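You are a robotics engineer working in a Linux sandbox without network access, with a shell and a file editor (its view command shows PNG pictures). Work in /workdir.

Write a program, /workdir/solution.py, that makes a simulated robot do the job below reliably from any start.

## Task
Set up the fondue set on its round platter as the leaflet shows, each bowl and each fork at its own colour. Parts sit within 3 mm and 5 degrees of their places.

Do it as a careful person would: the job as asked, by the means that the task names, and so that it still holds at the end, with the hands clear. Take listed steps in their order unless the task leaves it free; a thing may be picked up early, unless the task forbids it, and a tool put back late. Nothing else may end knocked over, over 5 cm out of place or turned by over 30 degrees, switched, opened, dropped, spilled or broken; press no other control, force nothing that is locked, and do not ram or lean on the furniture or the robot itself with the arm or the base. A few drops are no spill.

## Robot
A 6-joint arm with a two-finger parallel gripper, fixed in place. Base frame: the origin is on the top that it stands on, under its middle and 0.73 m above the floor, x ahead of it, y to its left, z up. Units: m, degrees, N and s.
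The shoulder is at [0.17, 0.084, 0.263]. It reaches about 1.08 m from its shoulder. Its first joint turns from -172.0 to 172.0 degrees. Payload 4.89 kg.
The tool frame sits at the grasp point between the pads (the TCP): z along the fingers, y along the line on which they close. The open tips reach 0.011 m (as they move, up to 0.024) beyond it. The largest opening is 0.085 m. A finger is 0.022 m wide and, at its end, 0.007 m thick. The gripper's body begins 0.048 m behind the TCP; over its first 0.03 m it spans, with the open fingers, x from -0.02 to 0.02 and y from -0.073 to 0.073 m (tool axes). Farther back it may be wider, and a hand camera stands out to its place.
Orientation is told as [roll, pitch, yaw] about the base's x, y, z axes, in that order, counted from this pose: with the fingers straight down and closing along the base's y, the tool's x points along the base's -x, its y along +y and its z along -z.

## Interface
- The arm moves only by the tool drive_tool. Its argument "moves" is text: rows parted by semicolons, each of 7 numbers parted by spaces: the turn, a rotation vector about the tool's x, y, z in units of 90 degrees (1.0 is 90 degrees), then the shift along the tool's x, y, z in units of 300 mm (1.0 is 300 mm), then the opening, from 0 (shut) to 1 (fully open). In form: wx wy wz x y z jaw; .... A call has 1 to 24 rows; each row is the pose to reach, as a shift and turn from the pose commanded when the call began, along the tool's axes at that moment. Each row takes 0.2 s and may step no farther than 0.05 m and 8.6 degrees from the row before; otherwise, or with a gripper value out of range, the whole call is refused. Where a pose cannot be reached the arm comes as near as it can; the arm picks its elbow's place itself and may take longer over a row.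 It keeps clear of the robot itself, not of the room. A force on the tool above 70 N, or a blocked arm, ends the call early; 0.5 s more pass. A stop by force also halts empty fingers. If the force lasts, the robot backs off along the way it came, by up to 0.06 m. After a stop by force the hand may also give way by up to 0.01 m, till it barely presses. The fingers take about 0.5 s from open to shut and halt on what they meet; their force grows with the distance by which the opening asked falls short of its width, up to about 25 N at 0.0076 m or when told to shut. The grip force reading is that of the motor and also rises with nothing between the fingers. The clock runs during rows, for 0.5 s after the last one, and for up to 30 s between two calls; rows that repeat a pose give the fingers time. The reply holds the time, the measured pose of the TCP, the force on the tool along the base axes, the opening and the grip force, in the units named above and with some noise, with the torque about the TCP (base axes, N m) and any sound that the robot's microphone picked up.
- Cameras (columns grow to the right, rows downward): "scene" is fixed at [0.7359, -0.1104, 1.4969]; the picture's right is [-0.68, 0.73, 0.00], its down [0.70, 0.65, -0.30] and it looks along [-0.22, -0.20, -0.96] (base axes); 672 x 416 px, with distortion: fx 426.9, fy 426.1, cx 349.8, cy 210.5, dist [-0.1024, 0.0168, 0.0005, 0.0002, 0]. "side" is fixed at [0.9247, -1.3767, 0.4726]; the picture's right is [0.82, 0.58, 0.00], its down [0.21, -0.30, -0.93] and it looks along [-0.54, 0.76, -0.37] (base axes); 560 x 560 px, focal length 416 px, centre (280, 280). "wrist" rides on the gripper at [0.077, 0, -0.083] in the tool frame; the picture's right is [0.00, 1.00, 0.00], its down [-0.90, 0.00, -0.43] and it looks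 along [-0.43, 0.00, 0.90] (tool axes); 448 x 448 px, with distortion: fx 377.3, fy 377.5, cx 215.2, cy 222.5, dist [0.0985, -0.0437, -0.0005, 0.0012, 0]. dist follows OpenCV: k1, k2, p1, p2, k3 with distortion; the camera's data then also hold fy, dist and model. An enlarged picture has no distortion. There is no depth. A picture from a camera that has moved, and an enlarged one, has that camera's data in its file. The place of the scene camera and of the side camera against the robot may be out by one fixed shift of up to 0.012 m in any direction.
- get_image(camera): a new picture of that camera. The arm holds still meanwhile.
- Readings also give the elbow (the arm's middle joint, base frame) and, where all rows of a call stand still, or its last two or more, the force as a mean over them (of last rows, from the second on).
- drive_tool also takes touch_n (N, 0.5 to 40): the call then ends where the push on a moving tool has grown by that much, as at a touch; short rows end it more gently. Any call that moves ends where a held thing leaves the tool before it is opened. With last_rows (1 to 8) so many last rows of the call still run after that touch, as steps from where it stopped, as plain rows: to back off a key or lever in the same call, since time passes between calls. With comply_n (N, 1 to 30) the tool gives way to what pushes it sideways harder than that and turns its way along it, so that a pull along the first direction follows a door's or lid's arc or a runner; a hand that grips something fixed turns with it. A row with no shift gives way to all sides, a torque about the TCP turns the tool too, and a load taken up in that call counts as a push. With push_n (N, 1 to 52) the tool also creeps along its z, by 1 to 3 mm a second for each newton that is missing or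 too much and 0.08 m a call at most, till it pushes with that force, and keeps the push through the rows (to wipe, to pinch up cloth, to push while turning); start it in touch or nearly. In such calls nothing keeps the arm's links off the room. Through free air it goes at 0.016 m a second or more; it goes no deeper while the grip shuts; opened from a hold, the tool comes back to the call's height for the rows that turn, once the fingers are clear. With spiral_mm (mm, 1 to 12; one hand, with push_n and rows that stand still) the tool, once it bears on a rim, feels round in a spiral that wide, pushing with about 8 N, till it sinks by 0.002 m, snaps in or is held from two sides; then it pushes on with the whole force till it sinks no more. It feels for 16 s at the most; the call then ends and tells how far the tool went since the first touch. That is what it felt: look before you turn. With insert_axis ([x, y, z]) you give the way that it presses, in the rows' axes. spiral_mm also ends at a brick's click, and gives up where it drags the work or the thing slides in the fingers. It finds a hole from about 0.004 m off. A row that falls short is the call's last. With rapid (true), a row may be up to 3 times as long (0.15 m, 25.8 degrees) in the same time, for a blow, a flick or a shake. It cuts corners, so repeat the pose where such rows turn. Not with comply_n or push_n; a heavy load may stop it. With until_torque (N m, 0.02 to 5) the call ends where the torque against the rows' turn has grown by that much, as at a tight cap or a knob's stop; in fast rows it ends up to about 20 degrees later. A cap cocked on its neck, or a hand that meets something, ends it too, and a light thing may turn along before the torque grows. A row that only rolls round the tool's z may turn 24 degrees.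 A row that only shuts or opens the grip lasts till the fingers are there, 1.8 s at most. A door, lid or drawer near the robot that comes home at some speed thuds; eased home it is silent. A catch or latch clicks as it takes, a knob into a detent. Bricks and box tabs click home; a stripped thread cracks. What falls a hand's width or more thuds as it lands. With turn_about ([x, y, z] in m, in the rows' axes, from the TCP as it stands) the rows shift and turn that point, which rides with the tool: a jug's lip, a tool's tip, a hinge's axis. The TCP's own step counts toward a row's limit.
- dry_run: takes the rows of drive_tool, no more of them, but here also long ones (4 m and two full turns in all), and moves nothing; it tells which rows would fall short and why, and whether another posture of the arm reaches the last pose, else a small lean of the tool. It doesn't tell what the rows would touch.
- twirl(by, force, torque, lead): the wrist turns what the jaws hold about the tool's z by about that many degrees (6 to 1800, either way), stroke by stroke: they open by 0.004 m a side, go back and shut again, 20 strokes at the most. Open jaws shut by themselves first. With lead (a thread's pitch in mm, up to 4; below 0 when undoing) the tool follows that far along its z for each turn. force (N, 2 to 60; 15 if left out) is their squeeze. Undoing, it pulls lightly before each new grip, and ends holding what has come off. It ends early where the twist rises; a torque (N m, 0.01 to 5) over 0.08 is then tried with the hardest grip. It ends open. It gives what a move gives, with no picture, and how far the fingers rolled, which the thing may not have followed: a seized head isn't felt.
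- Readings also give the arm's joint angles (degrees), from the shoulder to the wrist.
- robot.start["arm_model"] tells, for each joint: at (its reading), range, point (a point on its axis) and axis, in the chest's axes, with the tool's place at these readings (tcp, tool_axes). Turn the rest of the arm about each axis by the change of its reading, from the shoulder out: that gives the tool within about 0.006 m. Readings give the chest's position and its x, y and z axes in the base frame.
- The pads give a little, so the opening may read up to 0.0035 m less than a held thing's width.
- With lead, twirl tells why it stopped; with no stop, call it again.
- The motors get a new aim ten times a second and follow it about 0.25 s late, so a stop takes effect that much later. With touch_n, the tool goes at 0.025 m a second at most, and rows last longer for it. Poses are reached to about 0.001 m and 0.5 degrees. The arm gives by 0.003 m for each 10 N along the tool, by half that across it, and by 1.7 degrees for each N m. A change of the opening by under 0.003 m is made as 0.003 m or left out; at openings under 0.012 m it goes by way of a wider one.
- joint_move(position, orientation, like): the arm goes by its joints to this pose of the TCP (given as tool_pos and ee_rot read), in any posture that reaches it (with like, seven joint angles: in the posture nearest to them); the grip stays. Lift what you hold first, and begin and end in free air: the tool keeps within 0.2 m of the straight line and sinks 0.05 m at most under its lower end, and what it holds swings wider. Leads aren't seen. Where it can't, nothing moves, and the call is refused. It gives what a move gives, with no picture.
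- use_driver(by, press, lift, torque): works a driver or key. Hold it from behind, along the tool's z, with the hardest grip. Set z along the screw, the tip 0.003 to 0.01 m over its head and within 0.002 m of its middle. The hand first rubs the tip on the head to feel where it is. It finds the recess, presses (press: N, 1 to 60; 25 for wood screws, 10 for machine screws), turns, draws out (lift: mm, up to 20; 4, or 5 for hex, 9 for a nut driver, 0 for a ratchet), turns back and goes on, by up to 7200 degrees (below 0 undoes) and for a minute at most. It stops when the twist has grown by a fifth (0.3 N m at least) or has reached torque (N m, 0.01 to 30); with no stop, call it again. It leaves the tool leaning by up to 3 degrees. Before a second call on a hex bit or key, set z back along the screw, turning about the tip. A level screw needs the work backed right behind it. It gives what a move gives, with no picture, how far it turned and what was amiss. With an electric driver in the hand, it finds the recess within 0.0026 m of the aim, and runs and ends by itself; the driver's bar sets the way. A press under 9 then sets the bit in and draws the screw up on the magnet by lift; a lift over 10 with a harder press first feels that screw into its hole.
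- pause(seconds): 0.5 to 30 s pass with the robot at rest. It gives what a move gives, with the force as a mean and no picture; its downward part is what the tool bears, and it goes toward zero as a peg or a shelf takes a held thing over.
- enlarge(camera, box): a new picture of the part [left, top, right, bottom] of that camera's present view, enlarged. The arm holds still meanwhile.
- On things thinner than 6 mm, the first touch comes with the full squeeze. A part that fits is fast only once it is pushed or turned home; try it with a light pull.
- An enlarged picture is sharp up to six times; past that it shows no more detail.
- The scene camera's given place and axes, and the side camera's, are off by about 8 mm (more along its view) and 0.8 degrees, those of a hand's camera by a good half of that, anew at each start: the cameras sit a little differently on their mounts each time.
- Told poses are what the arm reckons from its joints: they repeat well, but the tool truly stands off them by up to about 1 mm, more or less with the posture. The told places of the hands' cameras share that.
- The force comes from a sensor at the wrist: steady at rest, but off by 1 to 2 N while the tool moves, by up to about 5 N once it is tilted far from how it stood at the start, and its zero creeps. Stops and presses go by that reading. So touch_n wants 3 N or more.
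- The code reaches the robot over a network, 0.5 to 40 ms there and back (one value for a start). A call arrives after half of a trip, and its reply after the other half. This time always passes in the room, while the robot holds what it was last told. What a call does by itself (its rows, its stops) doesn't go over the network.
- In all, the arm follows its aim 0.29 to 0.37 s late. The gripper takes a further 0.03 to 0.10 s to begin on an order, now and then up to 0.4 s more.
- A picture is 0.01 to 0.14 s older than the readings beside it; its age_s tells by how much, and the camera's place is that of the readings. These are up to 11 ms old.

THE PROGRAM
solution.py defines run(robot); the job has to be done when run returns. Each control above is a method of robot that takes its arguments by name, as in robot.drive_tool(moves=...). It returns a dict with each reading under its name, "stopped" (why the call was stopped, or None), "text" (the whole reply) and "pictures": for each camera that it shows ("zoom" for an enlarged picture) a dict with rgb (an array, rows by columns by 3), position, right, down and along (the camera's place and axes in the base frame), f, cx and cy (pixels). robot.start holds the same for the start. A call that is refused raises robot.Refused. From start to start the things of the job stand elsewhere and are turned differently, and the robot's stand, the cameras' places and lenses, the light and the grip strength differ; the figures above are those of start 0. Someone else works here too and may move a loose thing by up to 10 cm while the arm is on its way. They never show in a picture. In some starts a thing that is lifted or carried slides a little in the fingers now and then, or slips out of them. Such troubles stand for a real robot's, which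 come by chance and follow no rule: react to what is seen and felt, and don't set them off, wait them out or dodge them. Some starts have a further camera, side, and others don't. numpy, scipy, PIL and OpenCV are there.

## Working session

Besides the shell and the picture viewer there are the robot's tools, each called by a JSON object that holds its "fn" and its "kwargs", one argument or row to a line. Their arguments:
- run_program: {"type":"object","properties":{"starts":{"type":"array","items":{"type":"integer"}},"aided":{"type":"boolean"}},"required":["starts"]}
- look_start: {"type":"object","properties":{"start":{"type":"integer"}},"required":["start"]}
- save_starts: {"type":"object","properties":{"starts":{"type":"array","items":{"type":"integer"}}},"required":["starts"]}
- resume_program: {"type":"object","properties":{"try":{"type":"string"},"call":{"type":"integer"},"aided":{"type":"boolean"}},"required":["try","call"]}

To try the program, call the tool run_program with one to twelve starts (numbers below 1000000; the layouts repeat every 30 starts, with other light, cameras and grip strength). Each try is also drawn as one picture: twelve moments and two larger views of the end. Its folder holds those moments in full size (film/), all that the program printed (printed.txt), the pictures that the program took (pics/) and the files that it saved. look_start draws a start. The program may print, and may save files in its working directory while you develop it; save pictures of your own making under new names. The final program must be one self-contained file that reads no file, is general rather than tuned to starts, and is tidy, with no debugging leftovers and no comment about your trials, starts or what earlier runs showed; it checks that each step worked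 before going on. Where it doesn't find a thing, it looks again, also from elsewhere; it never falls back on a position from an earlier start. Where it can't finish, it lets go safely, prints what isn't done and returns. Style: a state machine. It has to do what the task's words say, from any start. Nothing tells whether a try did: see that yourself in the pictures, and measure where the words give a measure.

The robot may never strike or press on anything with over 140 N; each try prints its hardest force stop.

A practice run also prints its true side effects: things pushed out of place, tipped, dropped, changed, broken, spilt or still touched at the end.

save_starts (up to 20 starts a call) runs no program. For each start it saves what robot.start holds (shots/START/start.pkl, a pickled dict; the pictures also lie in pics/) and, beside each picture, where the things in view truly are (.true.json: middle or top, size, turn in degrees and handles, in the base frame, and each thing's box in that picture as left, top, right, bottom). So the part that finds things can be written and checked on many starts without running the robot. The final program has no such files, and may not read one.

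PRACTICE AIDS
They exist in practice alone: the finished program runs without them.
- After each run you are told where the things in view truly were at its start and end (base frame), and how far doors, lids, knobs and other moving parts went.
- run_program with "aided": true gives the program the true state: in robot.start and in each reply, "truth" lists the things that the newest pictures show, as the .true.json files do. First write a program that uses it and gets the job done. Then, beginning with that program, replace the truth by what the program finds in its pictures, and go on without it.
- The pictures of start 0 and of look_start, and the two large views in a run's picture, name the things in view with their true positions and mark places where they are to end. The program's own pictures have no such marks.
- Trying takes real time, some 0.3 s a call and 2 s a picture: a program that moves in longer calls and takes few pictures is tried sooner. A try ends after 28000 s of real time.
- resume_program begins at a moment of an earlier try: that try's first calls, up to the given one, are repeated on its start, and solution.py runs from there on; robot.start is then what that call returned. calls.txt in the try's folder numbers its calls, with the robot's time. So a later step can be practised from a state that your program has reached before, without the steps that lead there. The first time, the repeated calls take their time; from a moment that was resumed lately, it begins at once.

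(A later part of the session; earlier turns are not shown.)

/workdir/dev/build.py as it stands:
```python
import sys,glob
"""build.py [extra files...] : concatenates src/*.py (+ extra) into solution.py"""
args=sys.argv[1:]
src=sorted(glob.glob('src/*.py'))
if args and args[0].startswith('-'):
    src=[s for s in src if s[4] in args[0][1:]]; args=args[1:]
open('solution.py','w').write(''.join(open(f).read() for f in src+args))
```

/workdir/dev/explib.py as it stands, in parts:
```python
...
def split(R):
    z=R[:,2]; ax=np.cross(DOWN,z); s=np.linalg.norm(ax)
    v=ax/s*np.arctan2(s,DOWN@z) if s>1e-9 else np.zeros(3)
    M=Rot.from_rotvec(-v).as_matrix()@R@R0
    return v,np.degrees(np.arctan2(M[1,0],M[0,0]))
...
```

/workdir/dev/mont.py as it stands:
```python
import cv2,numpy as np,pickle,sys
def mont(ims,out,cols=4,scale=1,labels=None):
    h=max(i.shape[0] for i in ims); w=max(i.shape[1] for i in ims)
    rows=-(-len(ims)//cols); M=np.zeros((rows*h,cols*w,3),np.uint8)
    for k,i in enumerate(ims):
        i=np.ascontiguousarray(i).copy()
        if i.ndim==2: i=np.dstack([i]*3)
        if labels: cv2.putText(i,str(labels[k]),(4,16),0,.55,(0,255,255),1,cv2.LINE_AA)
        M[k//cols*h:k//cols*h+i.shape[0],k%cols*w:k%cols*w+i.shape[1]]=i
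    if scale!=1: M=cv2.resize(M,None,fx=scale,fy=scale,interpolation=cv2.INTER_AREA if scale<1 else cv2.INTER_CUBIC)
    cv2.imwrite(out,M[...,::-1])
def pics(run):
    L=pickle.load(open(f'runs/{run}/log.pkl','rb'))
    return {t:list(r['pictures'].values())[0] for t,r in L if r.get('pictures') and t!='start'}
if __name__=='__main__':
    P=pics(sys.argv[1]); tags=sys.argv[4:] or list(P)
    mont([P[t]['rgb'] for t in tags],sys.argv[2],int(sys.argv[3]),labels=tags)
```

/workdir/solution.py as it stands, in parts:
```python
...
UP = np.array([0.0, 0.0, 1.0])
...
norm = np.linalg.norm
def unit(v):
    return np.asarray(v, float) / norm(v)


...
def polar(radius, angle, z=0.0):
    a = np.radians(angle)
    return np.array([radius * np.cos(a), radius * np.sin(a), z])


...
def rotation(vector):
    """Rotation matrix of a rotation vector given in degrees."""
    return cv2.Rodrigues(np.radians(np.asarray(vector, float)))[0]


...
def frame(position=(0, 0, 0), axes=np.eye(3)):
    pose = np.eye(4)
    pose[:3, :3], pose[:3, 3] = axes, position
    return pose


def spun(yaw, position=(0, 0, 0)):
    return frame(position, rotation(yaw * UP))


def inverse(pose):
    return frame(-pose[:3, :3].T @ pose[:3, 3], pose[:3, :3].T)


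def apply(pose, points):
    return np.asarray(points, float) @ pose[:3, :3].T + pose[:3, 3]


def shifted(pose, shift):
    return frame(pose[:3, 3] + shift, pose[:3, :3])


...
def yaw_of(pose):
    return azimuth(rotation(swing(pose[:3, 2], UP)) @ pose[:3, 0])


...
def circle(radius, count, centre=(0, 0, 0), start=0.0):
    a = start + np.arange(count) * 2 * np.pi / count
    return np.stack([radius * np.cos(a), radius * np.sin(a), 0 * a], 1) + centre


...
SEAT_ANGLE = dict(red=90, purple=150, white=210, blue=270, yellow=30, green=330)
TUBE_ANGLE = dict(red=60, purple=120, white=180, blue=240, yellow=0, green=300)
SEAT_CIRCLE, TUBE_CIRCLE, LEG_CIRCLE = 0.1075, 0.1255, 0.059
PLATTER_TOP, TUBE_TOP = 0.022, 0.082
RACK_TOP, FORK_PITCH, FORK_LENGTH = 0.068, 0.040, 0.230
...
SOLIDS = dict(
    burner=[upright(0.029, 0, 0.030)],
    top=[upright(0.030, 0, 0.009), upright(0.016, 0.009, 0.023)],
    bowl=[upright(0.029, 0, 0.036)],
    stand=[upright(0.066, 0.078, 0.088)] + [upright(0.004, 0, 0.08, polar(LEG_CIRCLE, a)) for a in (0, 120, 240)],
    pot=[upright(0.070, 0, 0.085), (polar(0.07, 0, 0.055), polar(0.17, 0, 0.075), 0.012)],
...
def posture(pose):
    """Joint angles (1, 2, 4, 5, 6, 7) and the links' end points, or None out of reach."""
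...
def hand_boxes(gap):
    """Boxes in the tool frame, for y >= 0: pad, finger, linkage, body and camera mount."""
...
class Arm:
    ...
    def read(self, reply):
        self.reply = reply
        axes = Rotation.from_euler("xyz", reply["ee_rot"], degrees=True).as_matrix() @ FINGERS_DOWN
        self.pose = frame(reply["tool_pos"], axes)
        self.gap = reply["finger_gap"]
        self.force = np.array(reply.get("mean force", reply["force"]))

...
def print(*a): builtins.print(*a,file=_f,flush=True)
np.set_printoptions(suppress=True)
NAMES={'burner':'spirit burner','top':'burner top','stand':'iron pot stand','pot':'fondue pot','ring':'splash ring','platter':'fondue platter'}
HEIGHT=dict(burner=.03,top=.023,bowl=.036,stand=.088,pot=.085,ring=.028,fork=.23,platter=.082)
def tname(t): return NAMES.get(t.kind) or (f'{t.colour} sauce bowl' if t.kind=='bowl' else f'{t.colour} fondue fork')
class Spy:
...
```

```bash
cd /workdir; python3 - <<'E'
import sys; sys.path.insert(0,'dev')
from mont import *
import numpy as np
np.set_printoptions(suppress=True,precision=3)
exec(open('solution.py').read().split('import pickle,time')[0])
for s in (31,32,38,39):
    L=pickle.load(open(f'runs/016_start{s}/log.pkl','rb'))
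    print(s)
    for t,r in L[:9]:
        print(' ',t,r['tool'][:3,3],posture(r['tool'])[0].round(0))
E
```

```text
31
  2_overview [ 0.393 -0.15   0.512] [-36.  -5.  83.  57. 105. -33.]
  4_overview [ 0.279 -0.321  0.491] [-75. -13.  94.  75.  90.  -5.]
  6_tray [ 0.316 -0.171  0.392] [-55. -13. 106.  68.  95.  -9.]
  8_tray [ 0.376 -0.147  0.342] [-37.  -7. 110.  82. 105. -34.]
  11_calib [ 0.266 -0.353  0.373] [-79. -14. 113.  99.  90.  11.]
  14_calib [ 0.364 -0.414  0.266] [-64.   7. 110. 118. 100.  86.]
  17_calib [ 0.294 -0.486  0.272] [-71.  21.  89.  91. 106. -39.]
  20_calib [ 0.361 -0.453  0.219] [-54.  27.  95.  99. 130. -56.]
  24_calib [ 0.436 -0.471  0.405] [-62.  15.  78.  91.  94. 117.]
32
  2_overview [ 0.393 -0.15   0.512] [-36.  -5.  83.  57. 105. -33.]
  4_overview [ 0.279 -0.321  0.491] [-76. -14.  94.  75.  90.  -6.]
  6_tray [ 0.323 -0.174  0.392] [-55. -12. 105.  69.  94.  -9.]
  8_tray [ 0.383 -0.15   0.342] [-36.  -6. 109.  82. 105. -34.]
  11_calib [ 0.254 -0.366  0.374] [-81. -13. 112.  99.  90.   9.]
  14_calib [ 0.352 -0.425  0.267] [-66.   7. 110. 119. 100.  84.]
  17_calib [ 0.281 -0.498  0.273] [-73.  21.  89.  91. 106. -40.]
  20_calib [ 0.348 -0.465  0.22 ] [-56.  27.  95. 100. 130. -57.]
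  24_calib [ 0.423 -0.482  0.405] [-64.  15.  78.  91.  94. 116.]
38
  2_overview [ 0.393 -0.15   0.512] [-36.  -5.  83.  57. 105. -33.]
  4_overview [ 0.279 -0.321  0.491] [-76. -13.  94.  75.  90.  -6.]
  6_tray [ 0.324 -0.173  0.392] [-55. -11. 105.  69.  94.  -9.]
  8_tray [ 0.383 -0.15   0.342] [-37.  -6. 109.  82. 105. -34.]
  11_calib [ 0.247 -0.367  0.373] [-82. -13. 112.  99.  90.   8.]
  14_calib [ 0.346 -0.427  0.267] [-67.   7. 110. 118. 100.  83.]
  17_calib [ 0.276 -0.499  0.272] [-73.  21.  89.  92. 107. -41.]
  20_calib [ 0.343 -0.467  0.22 ] [-56.  27.  96. 101. 131. -58.]
  24_calib [ 0.418 -0.483  0.405] [-64.  15.  79.  91.  95. 115.]
39
  2_overview [ 0.393 -0.15   0.512] [-36.  -5.  83.  57. 104. -33.]
  4_overview [ 0.279 -0.321  0.491] [-75. -13.  94.  75.  91.  -5.]
  6_tray [ 0.374 -0.123  0.392] [-45.  -9. 103.  69.  90.   0.]
  8_tray [ 0.434 -0.1    0.342] [-28.  -1. 104.  80. 102. -25.]
  11_calib [ 0.31  -0.313  0.373] [-71. -15. 114.  98.  90.  19.]
  14_calib [ 0.407 -0.374  0.266] [-58.   7. 110. 117. 100.  92.]
  17_calib [ 0.337 -0.446  0.272] [-66.  20.  91.  90. 104. -33.]
  20_calib [ 0.404 -0.413  0.22 ] [-49.  28.  93.  94. 127. -49.]
  24_calib [ 0.48  -0.43   0.405] [-57.  15.  78.  90.  94. 123.]
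```

```bash
cd /workdir; python3 - <<'E'
import sys; sys.path.insert(0,'dev')
from mont import *
I=[];Lb=[]
for tag,k in (('overview',0),('calib',0),('mat',0)):
  for s in (31,32,35,38,39,44):
    P=pics(f'016_start{s}'); t=[t for t in P if t.endswith(tag)][k]; I.append(P[t]['rgb']); Lb.append(f'{s} {t}')
mont(I,'tmp/a.png',6,scale=.75,labels=Lb)
E
```

```text
(no output)
```

View /workdir/tmp/a.png

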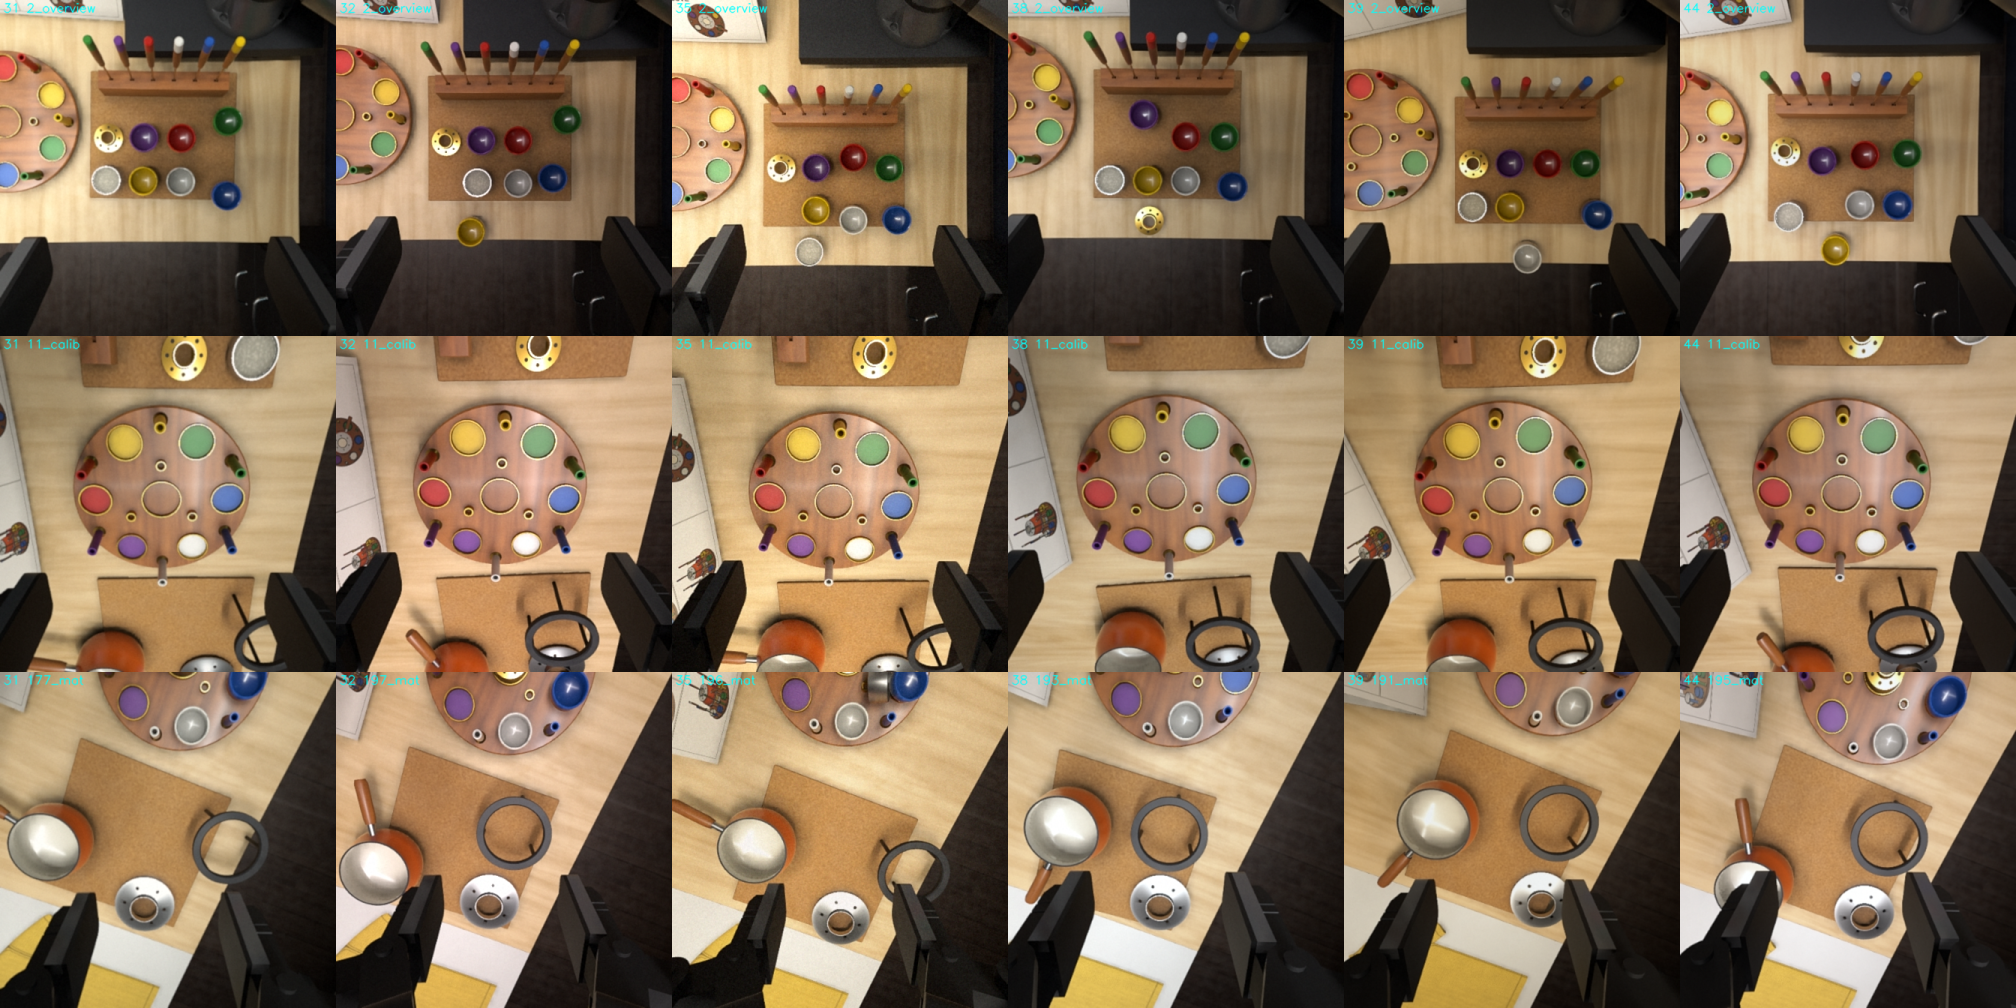

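```bash
cd /workdir; python3 - <<'E'
import sys; sys.path.insert(0,'dev')
from mont import *
P=pics('016_start44'); I=[];Lb=[]
for n in ('burner','top','white bowl','stand','pot','ring'):
  for st in ('hover','low','done'):
    t=[t for t in P if t.endswith(f'_{n}_{st}')][-1]; I.append(P[t]['rgb']); Lb.append(t)
mont(I,'tmp/a.png',6,scale=.75,labels=Lb)
Q=pics('014_start16')
T=[t for t in Q if t.endswith('_side') and 'fork' not in t][1:]
mont([cv2.resize(Q[t]['rgb'],(500,500)) for t in T],'tmp/b.png',4,labels=T)
L=pickle.load(open('runs/016_start35/log.pkl','rb')); last=None
for t,r in L:
    for q in r['truth']:
        if 'platter' in q['name'] and q['centre']!=last: last=q['centre']; print(t,last,q['yaw'],r['tool'][:3,3])
E
```

```text
2_overview [0.301, -0.483, 0.041] 86.0 [ 0.3942 -0.15    0.5121]
63_burner_hover [0.249, -0.458, 0.041] 86.0 [ 0.4973 -0.3725  0.0898]
```

View /workdir/tmp/a.png

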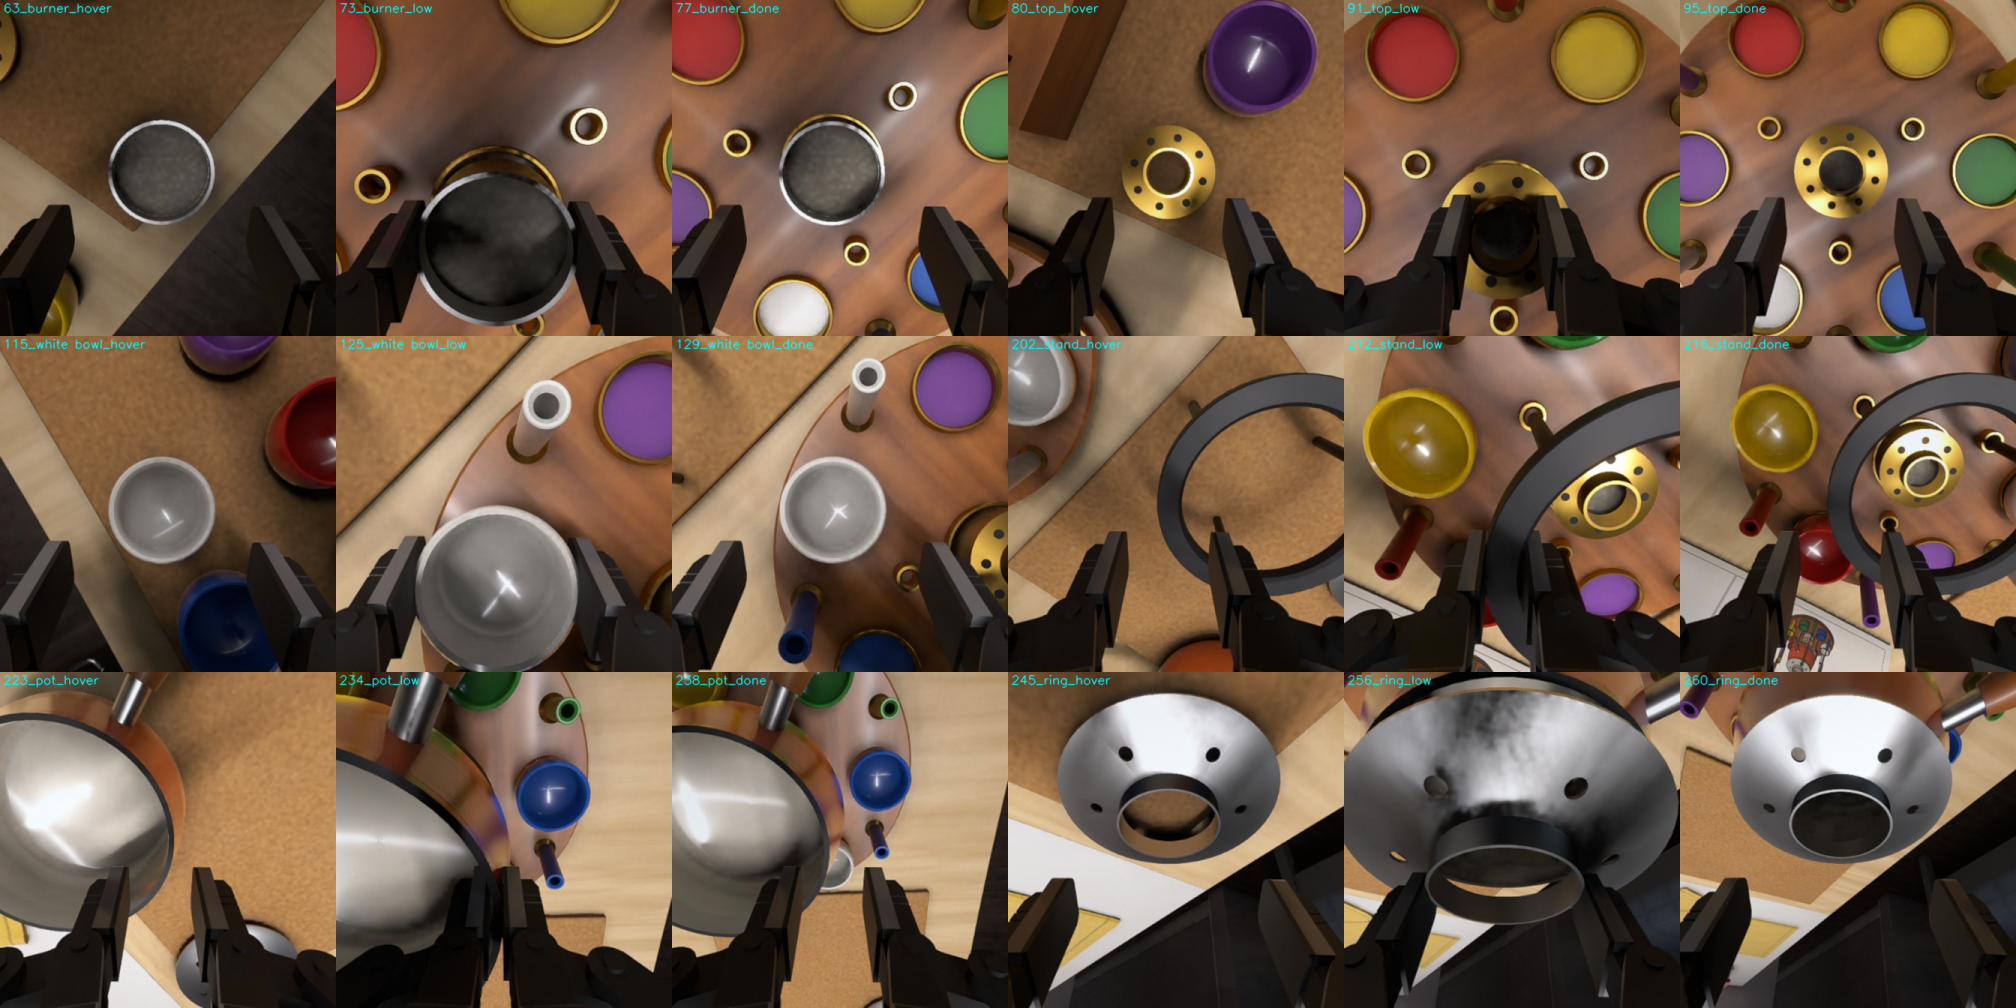

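View /workdir/tmp/b.png

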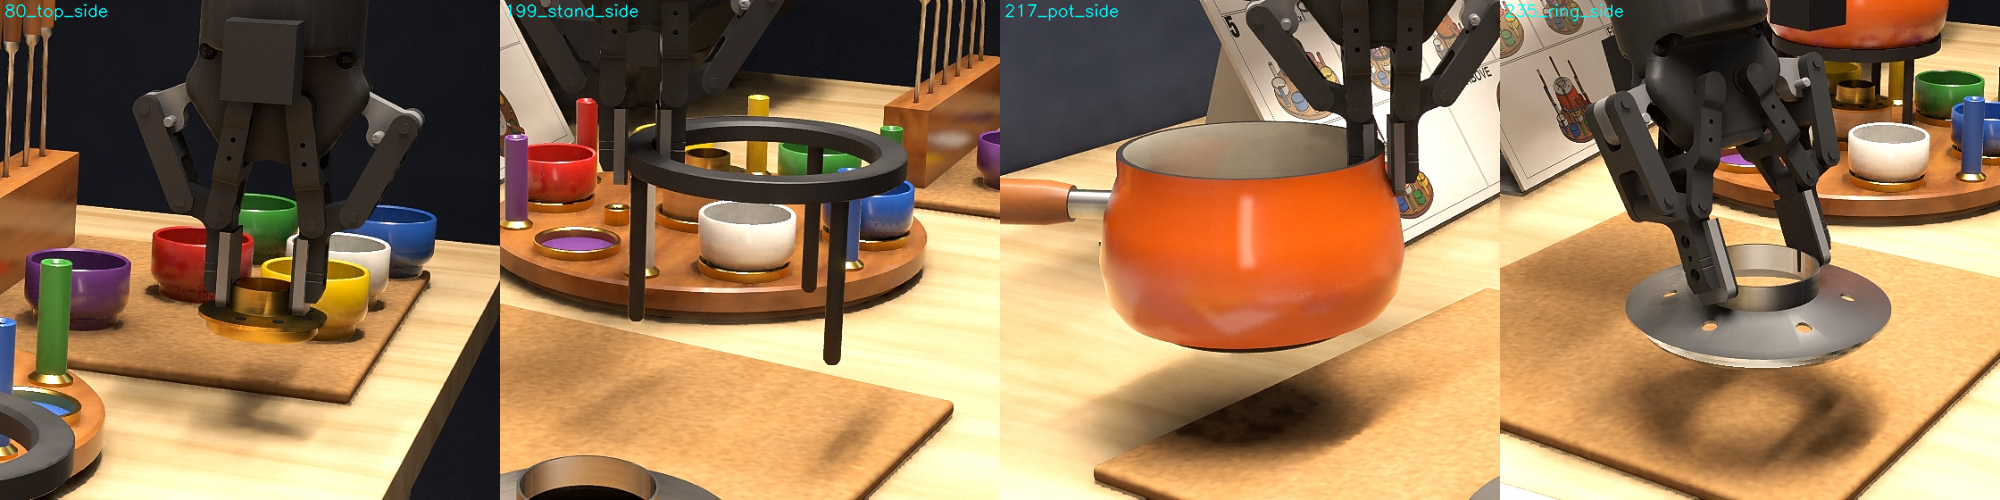

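```bash
cd /workdir
cat > src/e_shapes.py <<'E'


# ------------------------------------------------------------------ what the parts look like

ALL, NEAR, FAR = 0, 1, -1


class Shape:
    """The edges of a part, in its own frame.

    rims:    (radius, height, half that shows, middle) of level circles
    bodies:  (frame, profile of (radius, height)) of turned bodies, which give outlines
    lines:   (start, end) of straight edges
    covers:  (height, inner radius, outer radius) of discs that hide what lies behind them
    patches: points that show the part's colour
    """

    def __init__(self, rims=(), bodies=(), lines=(), covers=(), patches=()):
        self.covers, self.patches = covers, np.reshape(patches, (-1, 3))
        rows = []
        for radius, height, half, *middle in rims:
            out = circle(1.0, int(np.clip(radius / 0.0007, 14, 72)), start=0.1)
            points = radius * out + height * UP + (middle[0] if middle else 0)
            rows.append(np.c_[points, np.cross(UP, out), half * out])
        for start, end in lines:
            points = np.linspace(start, end, int(norm(np.subtract(end, start)) / 0.006) + 4)[1:-1]
            rows.append(np.c_[points, np.tile(unit(np.subtract(end, start)), (len(points), 1)), 0 * points])
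        self.creases = np.vstack(rows)
        self.bodies = []
        for place, profile in bodies:
            steps = []
            for low, high in zip(np.array(profile), np.array(profile[1:])):
                count, slope = int(norm(high - low) / 0.005) + 1, unit(high - low)
                steps += [[*(low + (high - low) * (k + 0.5) / count), slope[1], -slope[0]] for k in range(count)]
            self.bodies.append((place, np.array(steps)))

    def edges(self, eye):
        """Points on the edges, their directions, and which of them show from the eye."""
        points, directions = [self.creases[:, :3]], [self.creases[:, 3:6]]
        shown = [((eye - points[0]) * self.creases[:, 6:]).sum(1) >= 0]
        for place, steps in self.bodies:
            seen_from = apply(inverse(place), eye)
            radius, height, outward, upward = steps.T
            cosine = (radius * outward + (height - seen_from[2]) * upward) / (norm(seen_from[:2]) * outward + 1e-9)
            for sign in (1, -1):
                a = np.arctan2(seen_from[1], seen_from[0]) + sign * np.arccos(np.clip(cosine, -1, 1))
                point = np.c_[radius * np.cos(a), radius * np.sin(a), height]
                normal = np.c_[outward * np.cos(a), outward * np.sin(a), upward]
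                points.append(apply(place, point))
                directions.append(np.cross(normal, point - seen_from) @ place[:3, :3].T)
                shown.append(abs(cosine) < 0.9)
        points, directions, shown = np.vstack(points), np.vstack(directions), np.concatenate(shown)
        for height, inner, outer in self.covers:
            share = (height - points[:, 2]) / (eye[2] - points[:, 2] + 1e-9)
            passing = norm(points[:, :2] + share[:, None] * (eye[:2] - points[:, :2]), axis=1)
            shown &= ~((share > 1e-3) & (share < 1) & (passing > inner) & (passing < outer))
        return points, directions, shown


def platter_shape(free_seats, free_middle):
    rims = [(0.145, 0.0200, FAR)]
    for angle in TUBE_ANGLE.values():
        middle = polar(TUBE_CIRCLE, angle)
        rims += [(0.0074, TUBE_TOP, ALL, middle), (0.0040, 0.0800, FAR, middle), (0.0057, TUBE_TOP, NEAR, middle)]
    for colour in free_seats:
        middle = polar(SEAT_CIRCLE, SEAT_ANGLE[colour])
        rims += [(0.0268, 0.0280, ALL, middle), (0.0246, 0.0280, NEAR, middle), (0.0236, PLATTER_TOP, FAR, middle)]
    for angle in (0, 120, 240) if free_middle else ():
        rims += [(0.0082, 0.0340, ALL, polar(LEG_CIRCLE, angle)), (0.0057, 0.0340, ALL, polar(LEG_CIRCLE, angle))]
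    bodies = [(frame(polar(TUBE_CIRCLE, a)), [(0.0074, 0.035), (0.0074, 0.08)]) for a in TUBE_ANGLE.values()]
    return Shape(rims, bodies)


POT_HANDLE = frame([0.066, 0, 0.058], rotation([0, 80, 0]))
SHAPES = dict(
    burner=Shape(
        rims=[(0.0290, 0.030, ALL), (0.0270, 0.030, ALL), (0.0270, 0.0230, FAR), (0.0290, 0.0, ALL)],
        bodies=[(frame(), [(0.029, 0.002), (0.029, 0.028)])],
        covers=[(0.030, 0.027, 0.029), (0.0228, 0, 0.029), (0.012, 0, 0.0288), (0.002, 0, 0.0288)],
        patches=circle(0.014, 8, 0.025 * UP)),
    top=Shape(
        rims=[(0.0300, 0.0090, ALL), (0.0150, 0.023, ALL), (0.0130, 0.023, ALL), (0.0155, 0.0090, NEAR)]
        + [(0.0025, 0.0092, ALL, polar(0.0225, a)) for a in range(0, 360, 45)],
        covers=[(0.023, 0, 0.0152), (0.016, 0, 0.015)],
        patches=circle(0.022, 8, 0.009 * UP, np.pi / 8)),
    bowl=Shape(
        rims=[(0.0283, 0.036, ALL), (0.0256, 0.036, ALL), (0.0220, 0.0, ALL)],
        bodies=[(frame(), [(0.023, 0.006), (0.0275, 0.012), (0.029, 0.020), (0.029, 0.034)])],
        covers=[(0.034, 0, 0.0288), (0.020, 0, 0.0288), (0.012, 0, 0.0273)],
        patches=circle(0.017, 8, 0.026 * UP)),
    stand=Shape(
        rims=[(0.0660, 0.088, ALL), (0.0535, 0.088, NEAR), (0.0660, 0.0780, NEAR), (0.0520, 0.0780, FAR)],
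        bodies=[(frame(polar(LEG_CIRCLE, a)), [(0.0037, 0.004), (0.0037, 0.078)]) for a in (0, 120, 240)],
        covers=[(0.0879, 0.0535, 0.066), (0.0781, 0.0522, 0.0658)],
        patches=circle(0.060, 12, 0.088 * UP)),
    pot=Shape(
        rims=[(0.0590, 0.085, ALL), (0.0565, 0.085, ALL)],
        bodies=[(frame(), [(0.058, 0.008), (0.067, 0.020), (0.070, 0.038), (0.067, 0.060), (0.060, 0.078)]),
                (POT_HANDLE, [(0.0065, 0.002), (0.0065, 0.018)]),
                (POT_HANDLE, [(0.009, 0.020), (0.0115, 0.055), (0.0115, 0.095)])],
        covers=[(0.0849, 0, 0.0585), (0.060, 0, 0.066), (0.038, 0, 0.069)],
        patches=circle(0.030, 8, 0.080 * UP)),
    ring=Shape(
        rims=[(0.0640, 0.0080, ALL), (0.0280, 0.028, ALL), (0.0263, 0.028, ALL), (0.0280, 0.0170, NEAR)]
        + [(0.0035, 0.0130, ALL, polar(0.045, a)) for a in range(0, 360, 60)],
        covers=[(0.028, 0, 0.028), (0.020, 0, 0.0278)],
        patches=circle(0.052, 12, 0.011 * UP, np.pi / 12)),
    fork=Shape(
        rims=[(0.0046, FORK_LENGTH, ALL), (0.0060, 0.2285, FAR), (0.0060, 0.2050, NEAR), (0.0044, 0.1450, NEAR)],
        bodies=[(frame(), [(0.0017, 0.034), (0.0017, 0.135)]),
                (frame(), [(0.0044, 0.145), (0.0060, 0.180), (0.0060, 0.228)])],
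        covers=[(0.2284, 0, 0.0058), (0.18, 0, 0.0058), (0.146, 0, 0.0042)],
        patches=[z * UP for z in (0.213, 0.218, 0.223, 0.227)]),
    rack=Shape(
        lines=[([x, -0.125, RACK_TOP], [x, 0.125, RACK_TOP]) for x in (-0.018, 0.018)]
        + [([-0.018, y, RACK_TOP], [0.018, y, RACK_TOP]) for y in (-0.125, 0.125)]),
)
E
cat > src/f_vision.py <<'E'


# ------------------------------------------------------------------ pictures and fitting shapes to them

# Hue range in degrees, saturation range, and greatest brightness.
COLOURS = dict(red=(-22, 11, 0.5, 1, 1), yellow=(39, 68, 0.5, 1, 1), green=(80, 170, 0.28, 1, 1),
               blue=(195, 245, 0.33, 1, 1), purple=(252, 320, 0.28, 1, 1), white=(0, 360, 0, 0.26, 1),
               brass=(30, 62, 0.3, 1, 1), iron=(0, 360, 0, 0.4, 0.5))
EDGE_CONTRAST = 5.0


class View:
    """One undistorted picture of the wrist camera, with the fingers masked out."""

    def __init__(self, picture, tool, gap, camera):
        self.tool, self.camera = tool, camera
        u, _, v = np.linalg.svd(np.array([picture["right"], picture["down"], picture["along"]]).T)
        self.told = frame(picture["position"], u @ v)
        f, cx, cy = picture["f"], picture["cx"] - 0.5, picture["cy"] - 0.5
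        self.matrix = np.array([[f, 0, cx], [0, picture.get("fy", f), cy], [0, 0, 1]])
        self.rgb = np.ascontiguousarray(picture["rgb"])
        self.free = np.full(self.rgb.shape[:2], 255, np.uint8)
        if "dist" in picture:
            maps = cv2.initUndistortRectifyMap(self.matrix, np.array(picture["dist"], float), None, self.matrix,
                                               self.rgb.shape[1::-1], cv2.CV_32FC1)
            self.rgb = cv2.remap(self.rgb, *maps, cv2.INTER_CUBIC, borderMode=cv2.BORDER_REPLICATE)
            self.free = cv2.remap(self.free, *maps, cv2.INTER_NEAREST)
        for low, high in zip(*(corners[:3] for corners in hand_boxes(gap))):
            for side in (1, -1):
                corners = np.array(list(itertools.product(*zip(low, high)))) * [1, side, 1]
                corners[:, 1] = side * np.maximum(side * corners[:, 1], gap / 2)
                pixels = self.project(apply(tool, corners))
                cv2.fillConvexPoly(self.free, cv2.convexHull(pixels.clip(-9000, 9000).astype(np.int32)), 0)
        self.free = cv2.erode(self.free, np.ones((5, 5), np.uint8), borderValue=0)
        tones = cv2.GaussianBlur(16 * np.sqrt(self.rgb.astype(np.float32) + 4), (0, 0), 0.7)
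        gx, gy = (cv2.Scharr(tones, -1, *order) / 32 for order in ((1, 0), (0, 1)))
        self.tensor = np.dstack([(gx * gx).sum(2), (gx * gy).sum(2), (gy * gy).sum(2)])
        self.maps = {}

    @property
    def pose(self):
        return self.told @ self.camera.correction

    def project(self, points):
        rays = apply(inverse(self.pose), points) @ self.matrix.T
        return rays[..., :2] / np.maximum(rays[..., 2:], 1e-3)

    def on_level(self, pixels, height):
        """Where the rays through the pixels meet a level plane."""
        rays = np.c_[pixels, np.ones(len(pixels))] @ np.linalg.inv(self.matrix).T @ self.pose[:3, :3].T
        return self.pose[:3, 3] + rays * ((height - self.pose[2, 3]) / np.minimum(rays[:, 2:], -1e-3))

    def scale(self, point):
        """Pixels to the metre at a point."""
        return self.matrix[0, 0] / norm(point - self.pose[:3, 3])

    @staticmethod
    def sample(image, pixels):
        flat = np.ascontiguousarray(pixels.reshape(len(pixels), -1, 2), np.float32)
        return cv2.remap(image, flat, None, cv2.INTER_LINEAR).reshape(pixels.shape[:-1] + image.shape[2:])

    def edges(self, shape, pose, others=()):
        """The shape's edge points that are in sight, with their pixels and normals, and their share."""
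        eye = self.pose[:3, 3]
        points, directions, shown = shape.edges(apply(inverse(pose), eye))
        points, directions = apply(pose, points[shown]), directions[shown] @ pose[:3, :3].T
        pixels = self.project(points)
        run = self.project(points + 1e-4 * directions / norm(directions, axis=1)[:, None]) - pixels
        normals = run[:, ::-1] * [1, -1] / (norm(run, axis=1)[:, None] + 1e-12)
        seen = self.sample(self.free, pixels) == 255
        for kind, place in others:
            seen &= ~hidden(SOLIDS[kind], apply(inverse(place), eye), apply(inverse(place), points))
        return points[seen], pixels[seen], normals[seen], seen.mean()

    def across(self, pixels, normals, offsets):
        """Steepness across each edge at the offsets, and how clearly an edge runs that way there."""
        xx, xy, yy = np.moveaxis(self.sample(self.tensor, pixels[:, None] + offsets[:, None] * normals[:, None]), 2, 0)
        nx, ny = normals[:, :1], normals[:, 1:]
        power, total = np.maximum(xx * nx * nx + 2 * xy * nx * ny + yy * ny * ny, 0), xx + yy + 1e-6
        return np.sqrt(power), (power / total) ** 6 * total / (total + EDGE_CONTRAST ** 2)

    def colour(self, name):
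        if name not in self.maps:
            hsv = cv2.cvtColor(cv2.blur(self.rgb, (3, 3)).astype(np.float32) / 255, cv2.COLOR_RGB2HSV)
            start, end, least, most, brightest = COLOURS[name]
            inside = ((hsv[..., 0] - start) % 360 <= end - start) & (hsv[..., 1] >= least) & (hsv[..., 1] <= most)
            inside &= (hsv[..., 2] <= brightest) & (hsv[..., 2] > (0.2 if name == "white" else 0.04) * (name != "iron"))
            self.maps[name] = np.where(self.free, 255 * inside, 90).astype(np.uint8)
        return self.maps[name]

    def edge_map(self, sector, slack):
        """How clearly an edge faces one of twelve ways, within so many pixels of each pixel."""
        if (sector, slack) not in self.maps:
            xx, xy, yy = np.moveaxis(self.tensor, 2, 0)
            nx, ny, _ = polar(1, 15 * sector)
            total = xx + yy + 1e-6
            clear = ((xx * nx * nx + 2 * xy * nx * ny + yy * ny * ny) / total) ** 8 * total / (total + 2 * EDGE_CONTRAST ** 2)
            near = cv2.dilate(clear.astype(np.float32), np.ones((2 * slack + 1,) * 2))
            near = 0.7 * cv2.blur(near, (2 * slack + 1,) * 2) + 0.3 * near
            self.maps[sector, slack] = np.where(self.free, 255 * near, 80).astype(np.uint8)
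        return self.maps[sector, slack]


def hidden(solids, eye, points):
    """Which points one of the cylinders hides from the eye."""
    blocked = np.zeros(len(points), bool)
    for start, end, radius in solids:
        length, axis = norm(end - start), unit(end - start)
        rays, offset = points - eye, eye - start
        rise = rays @ axis + 1e-12
        ends = np.sort([-(offset @ axis) / rise, (length - offset @ axis) / rise], 0).clip(0, 0.99)
        flat, base = rays - np.outer(rise, axis), offset - (offset @ axis) * axis
        share = np.clip(-(flat @ base) / ((flat * flat).sum(1) + 1e-12), *ends)
        blocked |= (ends[1] > ends[0]) & (norm(base + share[:, None] * flat, axis=1) < radius + 0.001)
    return blocked


def match(shape, pose, views, others=()):
    """How well the edges in sight are borne out (0 to 1), and how much of the shape is in sight."""
    clear, share = [np.zeros(0)], 0.0
    for view in views:
        _, pixels, normals, seen = view.edges(shape, pose, others)
        share = max(share, seen)
        if len(pixels):
            slack = max(0.6, 0.0004 * view.scale(pose[:3, 3]))
            clear.append(view.across(pixels, normals, np.array([-slack, 0, slack]))[1].max(1))
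    clear = np.concatenate(clear)
    return clear.sum() / (len(clear) + 3), share


def edge_gaps(view, shape, pose, reach, others):
    """Edge points, how far the picture's edges lie from them, their weights and their sensitivity."""
    points, pixels, normals, _ = view.edges(shape, pose, others)
    if not len(points):
        return np.zeros((0, 3)), np.zeros(0), np.zeros(0), np.zeros((0, 3))
    scale = view.scale(points.mean(0))
    width = max(reach * scale, 0.9)
    step = max(0.5, width / 6)
    offsets = step * np.arange(-np.ceil(2.2 * width / step), np.ceil(2.2 * width / step) + 1)
    steep, clear = view.across(pixels, normals, offsets)
    window = np.exp(-0.5 * (offsets / width) ** 2)
    if reach > 0.001:
        pull = clear ** 2 * window
        gaps, weights = pull @ offsets / (pull.sum(1) + 1e-6), pull.max(1)
    else:
        peaks = (steep[:, 1:-1] >= steep[:, :-2]) & (steep[:, 1:-1] > steep[:, 2:])
        merit = peaks * (clear * np.sqrt(steep) * window)[:, 1:-1]
        row, best = np.arange(len(points)), merit.argmax(1) + 1
        before, at, after = steep[row, best - 1], steep[row, best], steep[row, best + 1]
        gaps = offsets[best] + step * np.clip(0.5 * (before - after) / np.minimum(before - 2 * at + after, -1e-6), -1, 1)
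        weights = (merit.max(1) > 0) * clear[row, best] / (1 + (gaps / width) ** 2) ** 2
    local = apply(inverse(view.pose), points)
    slope = np.c_[normals, -(normals * local[:, :2]).sum(1) / local[:, 2]] * (view.matrix[0, 0] / local[:, 2:])
    return points, gaps, weights / (0.5 + 0.0008 * scale) ** 2, slope @ view.pose[:3, :3].T


def nudged(pose, change):
    return frame(pose[:3, 3] + change[:3], rotation(np.degrees(change[3:])) @ pose[:3, :3])


def fit(shape, pose, views, spread, reach=0.004, others=(), axes=np.eye(3), camera=None):
    """Moves the shape onto the pictures' edges.

    spread tells how far it may be off: three shifts and three turns, along the given axes.
    With a camera, the camera's place on its mount is fitted too.
    """
    basis = np.kron(np.eye(2), axes) * np.r_[spread[:3], np.radians(spread[3:])]
    mount = np.r_[[0.006] * 3, np.radians([0.6] * 3)] * (camera is not None)
    start, amount = pose, np.zeros(12)
    if camera:
        amount[6:] = camera.error / mount
    stages = [r for r in (0.012, 0.008, 0.005, 0.0035, 0.0025, 0.0017, 0.0012) if r <= reach]
    for stage in sorted(stages * 2, reverse=True) + [0.001, 0.0007, 0.0005, 0.0005]:
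        normal, side = np.eye(12), -amount
        for view in views:
            points, gaps, weights, slope = edge_gaps(view, shape, pose, stage, others)
            eye = view.pose
            rows = np.c_[np.c_[slope, np.cross(points - pose[:3, 3], slope)] @ basis,
                         -np.c_[slope @ eye[:3, :3], np.cross(points - eye[:3, 3], slope) @ eye[:3, :3]] * mount]
            normal += rows.T @ (rows * weights[:, None])
            side = side + rows.T @ (gaps * weights) * (1.6 if stage > 0.001 else 1.0)
        amount += np.linalg.solve(normal, side)
        pose = nudged(start, basis @ amount[:6])
        if camera:
            camera.error = mount * amount[6:]
    return pose


def colour_share(shape, colour, pose, views):
    shares = []
    for view in views:
        pixels = view.project(apply(pose, shape.patches))
        seen = view.sample(view.free, pixels) == 255
        shares += list(view.sample(view.colour(colour), pixels)[seen] / 255)
    return np.mean(shares) if shares else 0.5


def sweep(shape, colour, guesses, views, span, step):
    """Slides each guessed pose over a square of the table; returns the best places with their scores."""
    count = 2 * int(span / step) + 1
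    grid = np.array([[step, 0, -step * (count // 2)], [0, step, -step * (count // 2)], [0, 0, 0]])
    found = []
    for guess in guesses:
        totals, numbers = np.zeros((2, count, count), np.float32), [0, 0]
        for view in views:
            eye = view.pose
            points, directions, shown = shape.edges(apply(inverse(guess), eye[:3, 3]))
            chosen = np.flatnonzero(shown)[::int(shown.sum() / 70) + 1]
            points, directions = apply(guess, points[chosen]), directions[chosen] @ guess[:3, :3].T
            run = view.project(points + 1e-4 * directions) - view.project(points)
            sectors = np.round(np.degrees(np.arctan2(-run[:, 0], run[:, 1])) / 15).astype(int) % 12
            slack = int(np.clip(0.8 * step * view.scale(guess[:3, 3]), 1, 6))
            layers = [(0, view.edge_map(sector, slack), point) for sector, point in zip(sectors, points)]
            if colour:
                layers += [(1, view.colour(colour), point) for point in apply(guess, shape.patches)]
            lens = view.matrix @ eye[:3, :3].T
            for which, image, point in layers:
                mapping = lens @ (grid + np.outer(point - eye[:3, 3], UP))
                totals[which] += cv2.warpPerspective(image, mapping, (count, count), borderValue=70,
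                                                     flags=cv2.INTER_NEAREST | cv2.WARP_INVERSE_MAP)
                numbers[which] += 255
        score = totals[0] / max(numbers[0], 1) * (0.4 + 0.6 * totals[1] / numbers[1] if colour else 1)
        for _ in range(3):
            row, column = np.unravel_index(score.argmax(), score.shape)
            found.append((score[row, column], shifted(guess, grid @ [column, row, 1])))
            cv2.circle(score, (int(column), int(row)), int(0.02 / step), 0, -1)
    return sorted(found, key=lambda entry: -entry[0])


class Camera:
    """The wrist camera and the error of its place on the mount."""

    def __init__(self):
        self.error = np.zeros(6)

    @property
    def correction(self):
        return nudged(np.eye(4), self.error)
E
cat > dev/data.py <<'E'
import pickle,glob,sys,time
sys.path.insert(0,'dev')
for f in sorted(glob.glob('src/[a-f]_*.py')): exec(compile(open(f).read(),f,'exec'))
from mont import mont
np.set_printoptions(suppress=True,precision=2,linewidth=160)
NAMES={'burner':'spirit burner','top':'burner top','stand':'iron pot stand','pot':'fondue pot','ring':'splash ring','platter':'fondue platter'}
HEIGHT=dict(burner=.03,top=.023,bowl=.036,stand=.088,pot=.085,ring=.028,fork=.23,platter=.082)
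RUNS=['014_start16']+[f'016_start{s}' for s in (31,32,35,38,39,44)]
def load(run): return [(t,r) for t,r in pickle.load(open(f'runs/{run}/log.pkl','rb')) if 'wrist' in r['pictures'] or ('zoom' in r['pictures'] and r['pictures']['zoom']['rgb'].shape[0]==448)]
def mkview(r,cam): return View(list(r['pictures'].values())[0],r['tool'],r['gap'],cam)
def truth(r,name):
    kind=name.split()[-1]; n=NAMES.get(kind) or name.replace(' bowl',' sauce bowl').replace(' fork',' fondue fork')
    for q in r['truth']:
        if q['name']==n: return spun(q['yaw'],q['centre'])@frame([-.05*(kind=='pot'),0,-HEIGHT[kind]/2]),q['tilt']
    return None,None
def draw(v,items,k=2,box=None):
    im=cv2.resize(v.rgb,None,fx=k,fy=k,interpolation=cv2.INTER_CUBIC)
    for shape,pose,*o in items:
        for u in (v.edges(shape,pose,*o)[1]+.5)*k-.5: cv2.circle(im,tuple(int(round(a*16)) for a in u),16,(0,255,255),-1,cv2.LINE_AA,4)
    return im
def loadcam(run):
    c=Camera(); c.error=pickle.load(open('tmp/cams.pkl','rb'))[run]; return c
E
cat > tmp/c1.py <<'E'
exec(open('dev/data.py').read())
sh=platter_shape(SEAT_ANGLE,True); cams={}
for run in RUNS:
    L=load(run); cam=Camera()
    R=[r for t,r in L if t.endswith(('calib','platter'))]
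    T=truth(R[0],'platter')[0]; R=[r for r in R if norm(truth(r,'platter')[0]-T)<.002]
    V=[mkview(r,cam) for r in R]; t=time.time()
    P=fit(sh,T,V,[.003,.003,1e-5,1e-3,1e-3,1],.008,camera=cam)
    print(run,len(V),'err',cam.error[:3]*1000,np.degrees(cam.error[3:]),'d',(P-T)[:2,3]*1000,round(yaw_of(P)-yaw_of(T),2),np.array([match(sh,P,[v])[0] for v in V]),round(time.time()-t,1))
    cams[run]=cam.error
pickle.dump(cams,open('tmp/cams.pkl','wb'))
mont([draw(v,[(sh,P)]) for v in (V[1],V[6])],'tmp/a.png',2)
E
python3 tmp/c1.py
```

```text
014_start16 10 err [-2.47  2.91 -6.  ] [-0.02 -0.06 -0.33] d [0.54 0.38] -0.29 [0.78 0.79 0.86 0.84 0.84 0.83 0.85 0.85 0.84 0.81] 0.3
016_start31 8 err [ 1.74 -6.02  5.53] [-0.27 -0.17  0.19] d [ 0.96 -0.3 ] 0.24 [0.83 0.82 0.85 0.83 0.79 0.79 0.87 0.86] 0.2
016_start32 8 err [-1.52  0.67 -1.28] [ 0.02 -0.12  0.05] d [ 0.07 -1.39] 0.47 [0.85 0.83 0.86 0.84 0.81 0.79 0.87 0.86] 0.3
016_start35 8 err [ -3.06  -3.29 -10.41] [ 0.44  0.11 -0.17] d [-0.47  0.35] 0.26 [0.85 0.84 0.83 0.8  0.81 0.76 0.86 0.86] 0.2
016_start38 8 err [ 4.34  3.67 13.34] [-0.36  0.1  -0.4 ] d [-0.28 -1.51] 0.18 [0.84 0.83 0.87 0.83 0.8  0.8  0.84 0.84] 0.2
016_start39 8 err [1.73 0.26 8.46] [-0.25  0.25 -0.14] d [ 0.24 -0.19] -0.15 [0.85 0.84 0.87 0.84 0.8  0.8  0.88 0.86] 0.2
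016_start44 8 err [0.05 3.33 9.59] [-0.15  0.07 -0.41] d [-0.72  0.07] 0.1 [0.85 0.84 0.87 0.83 0.81 0.8  0.88 0.86] 0.3
```

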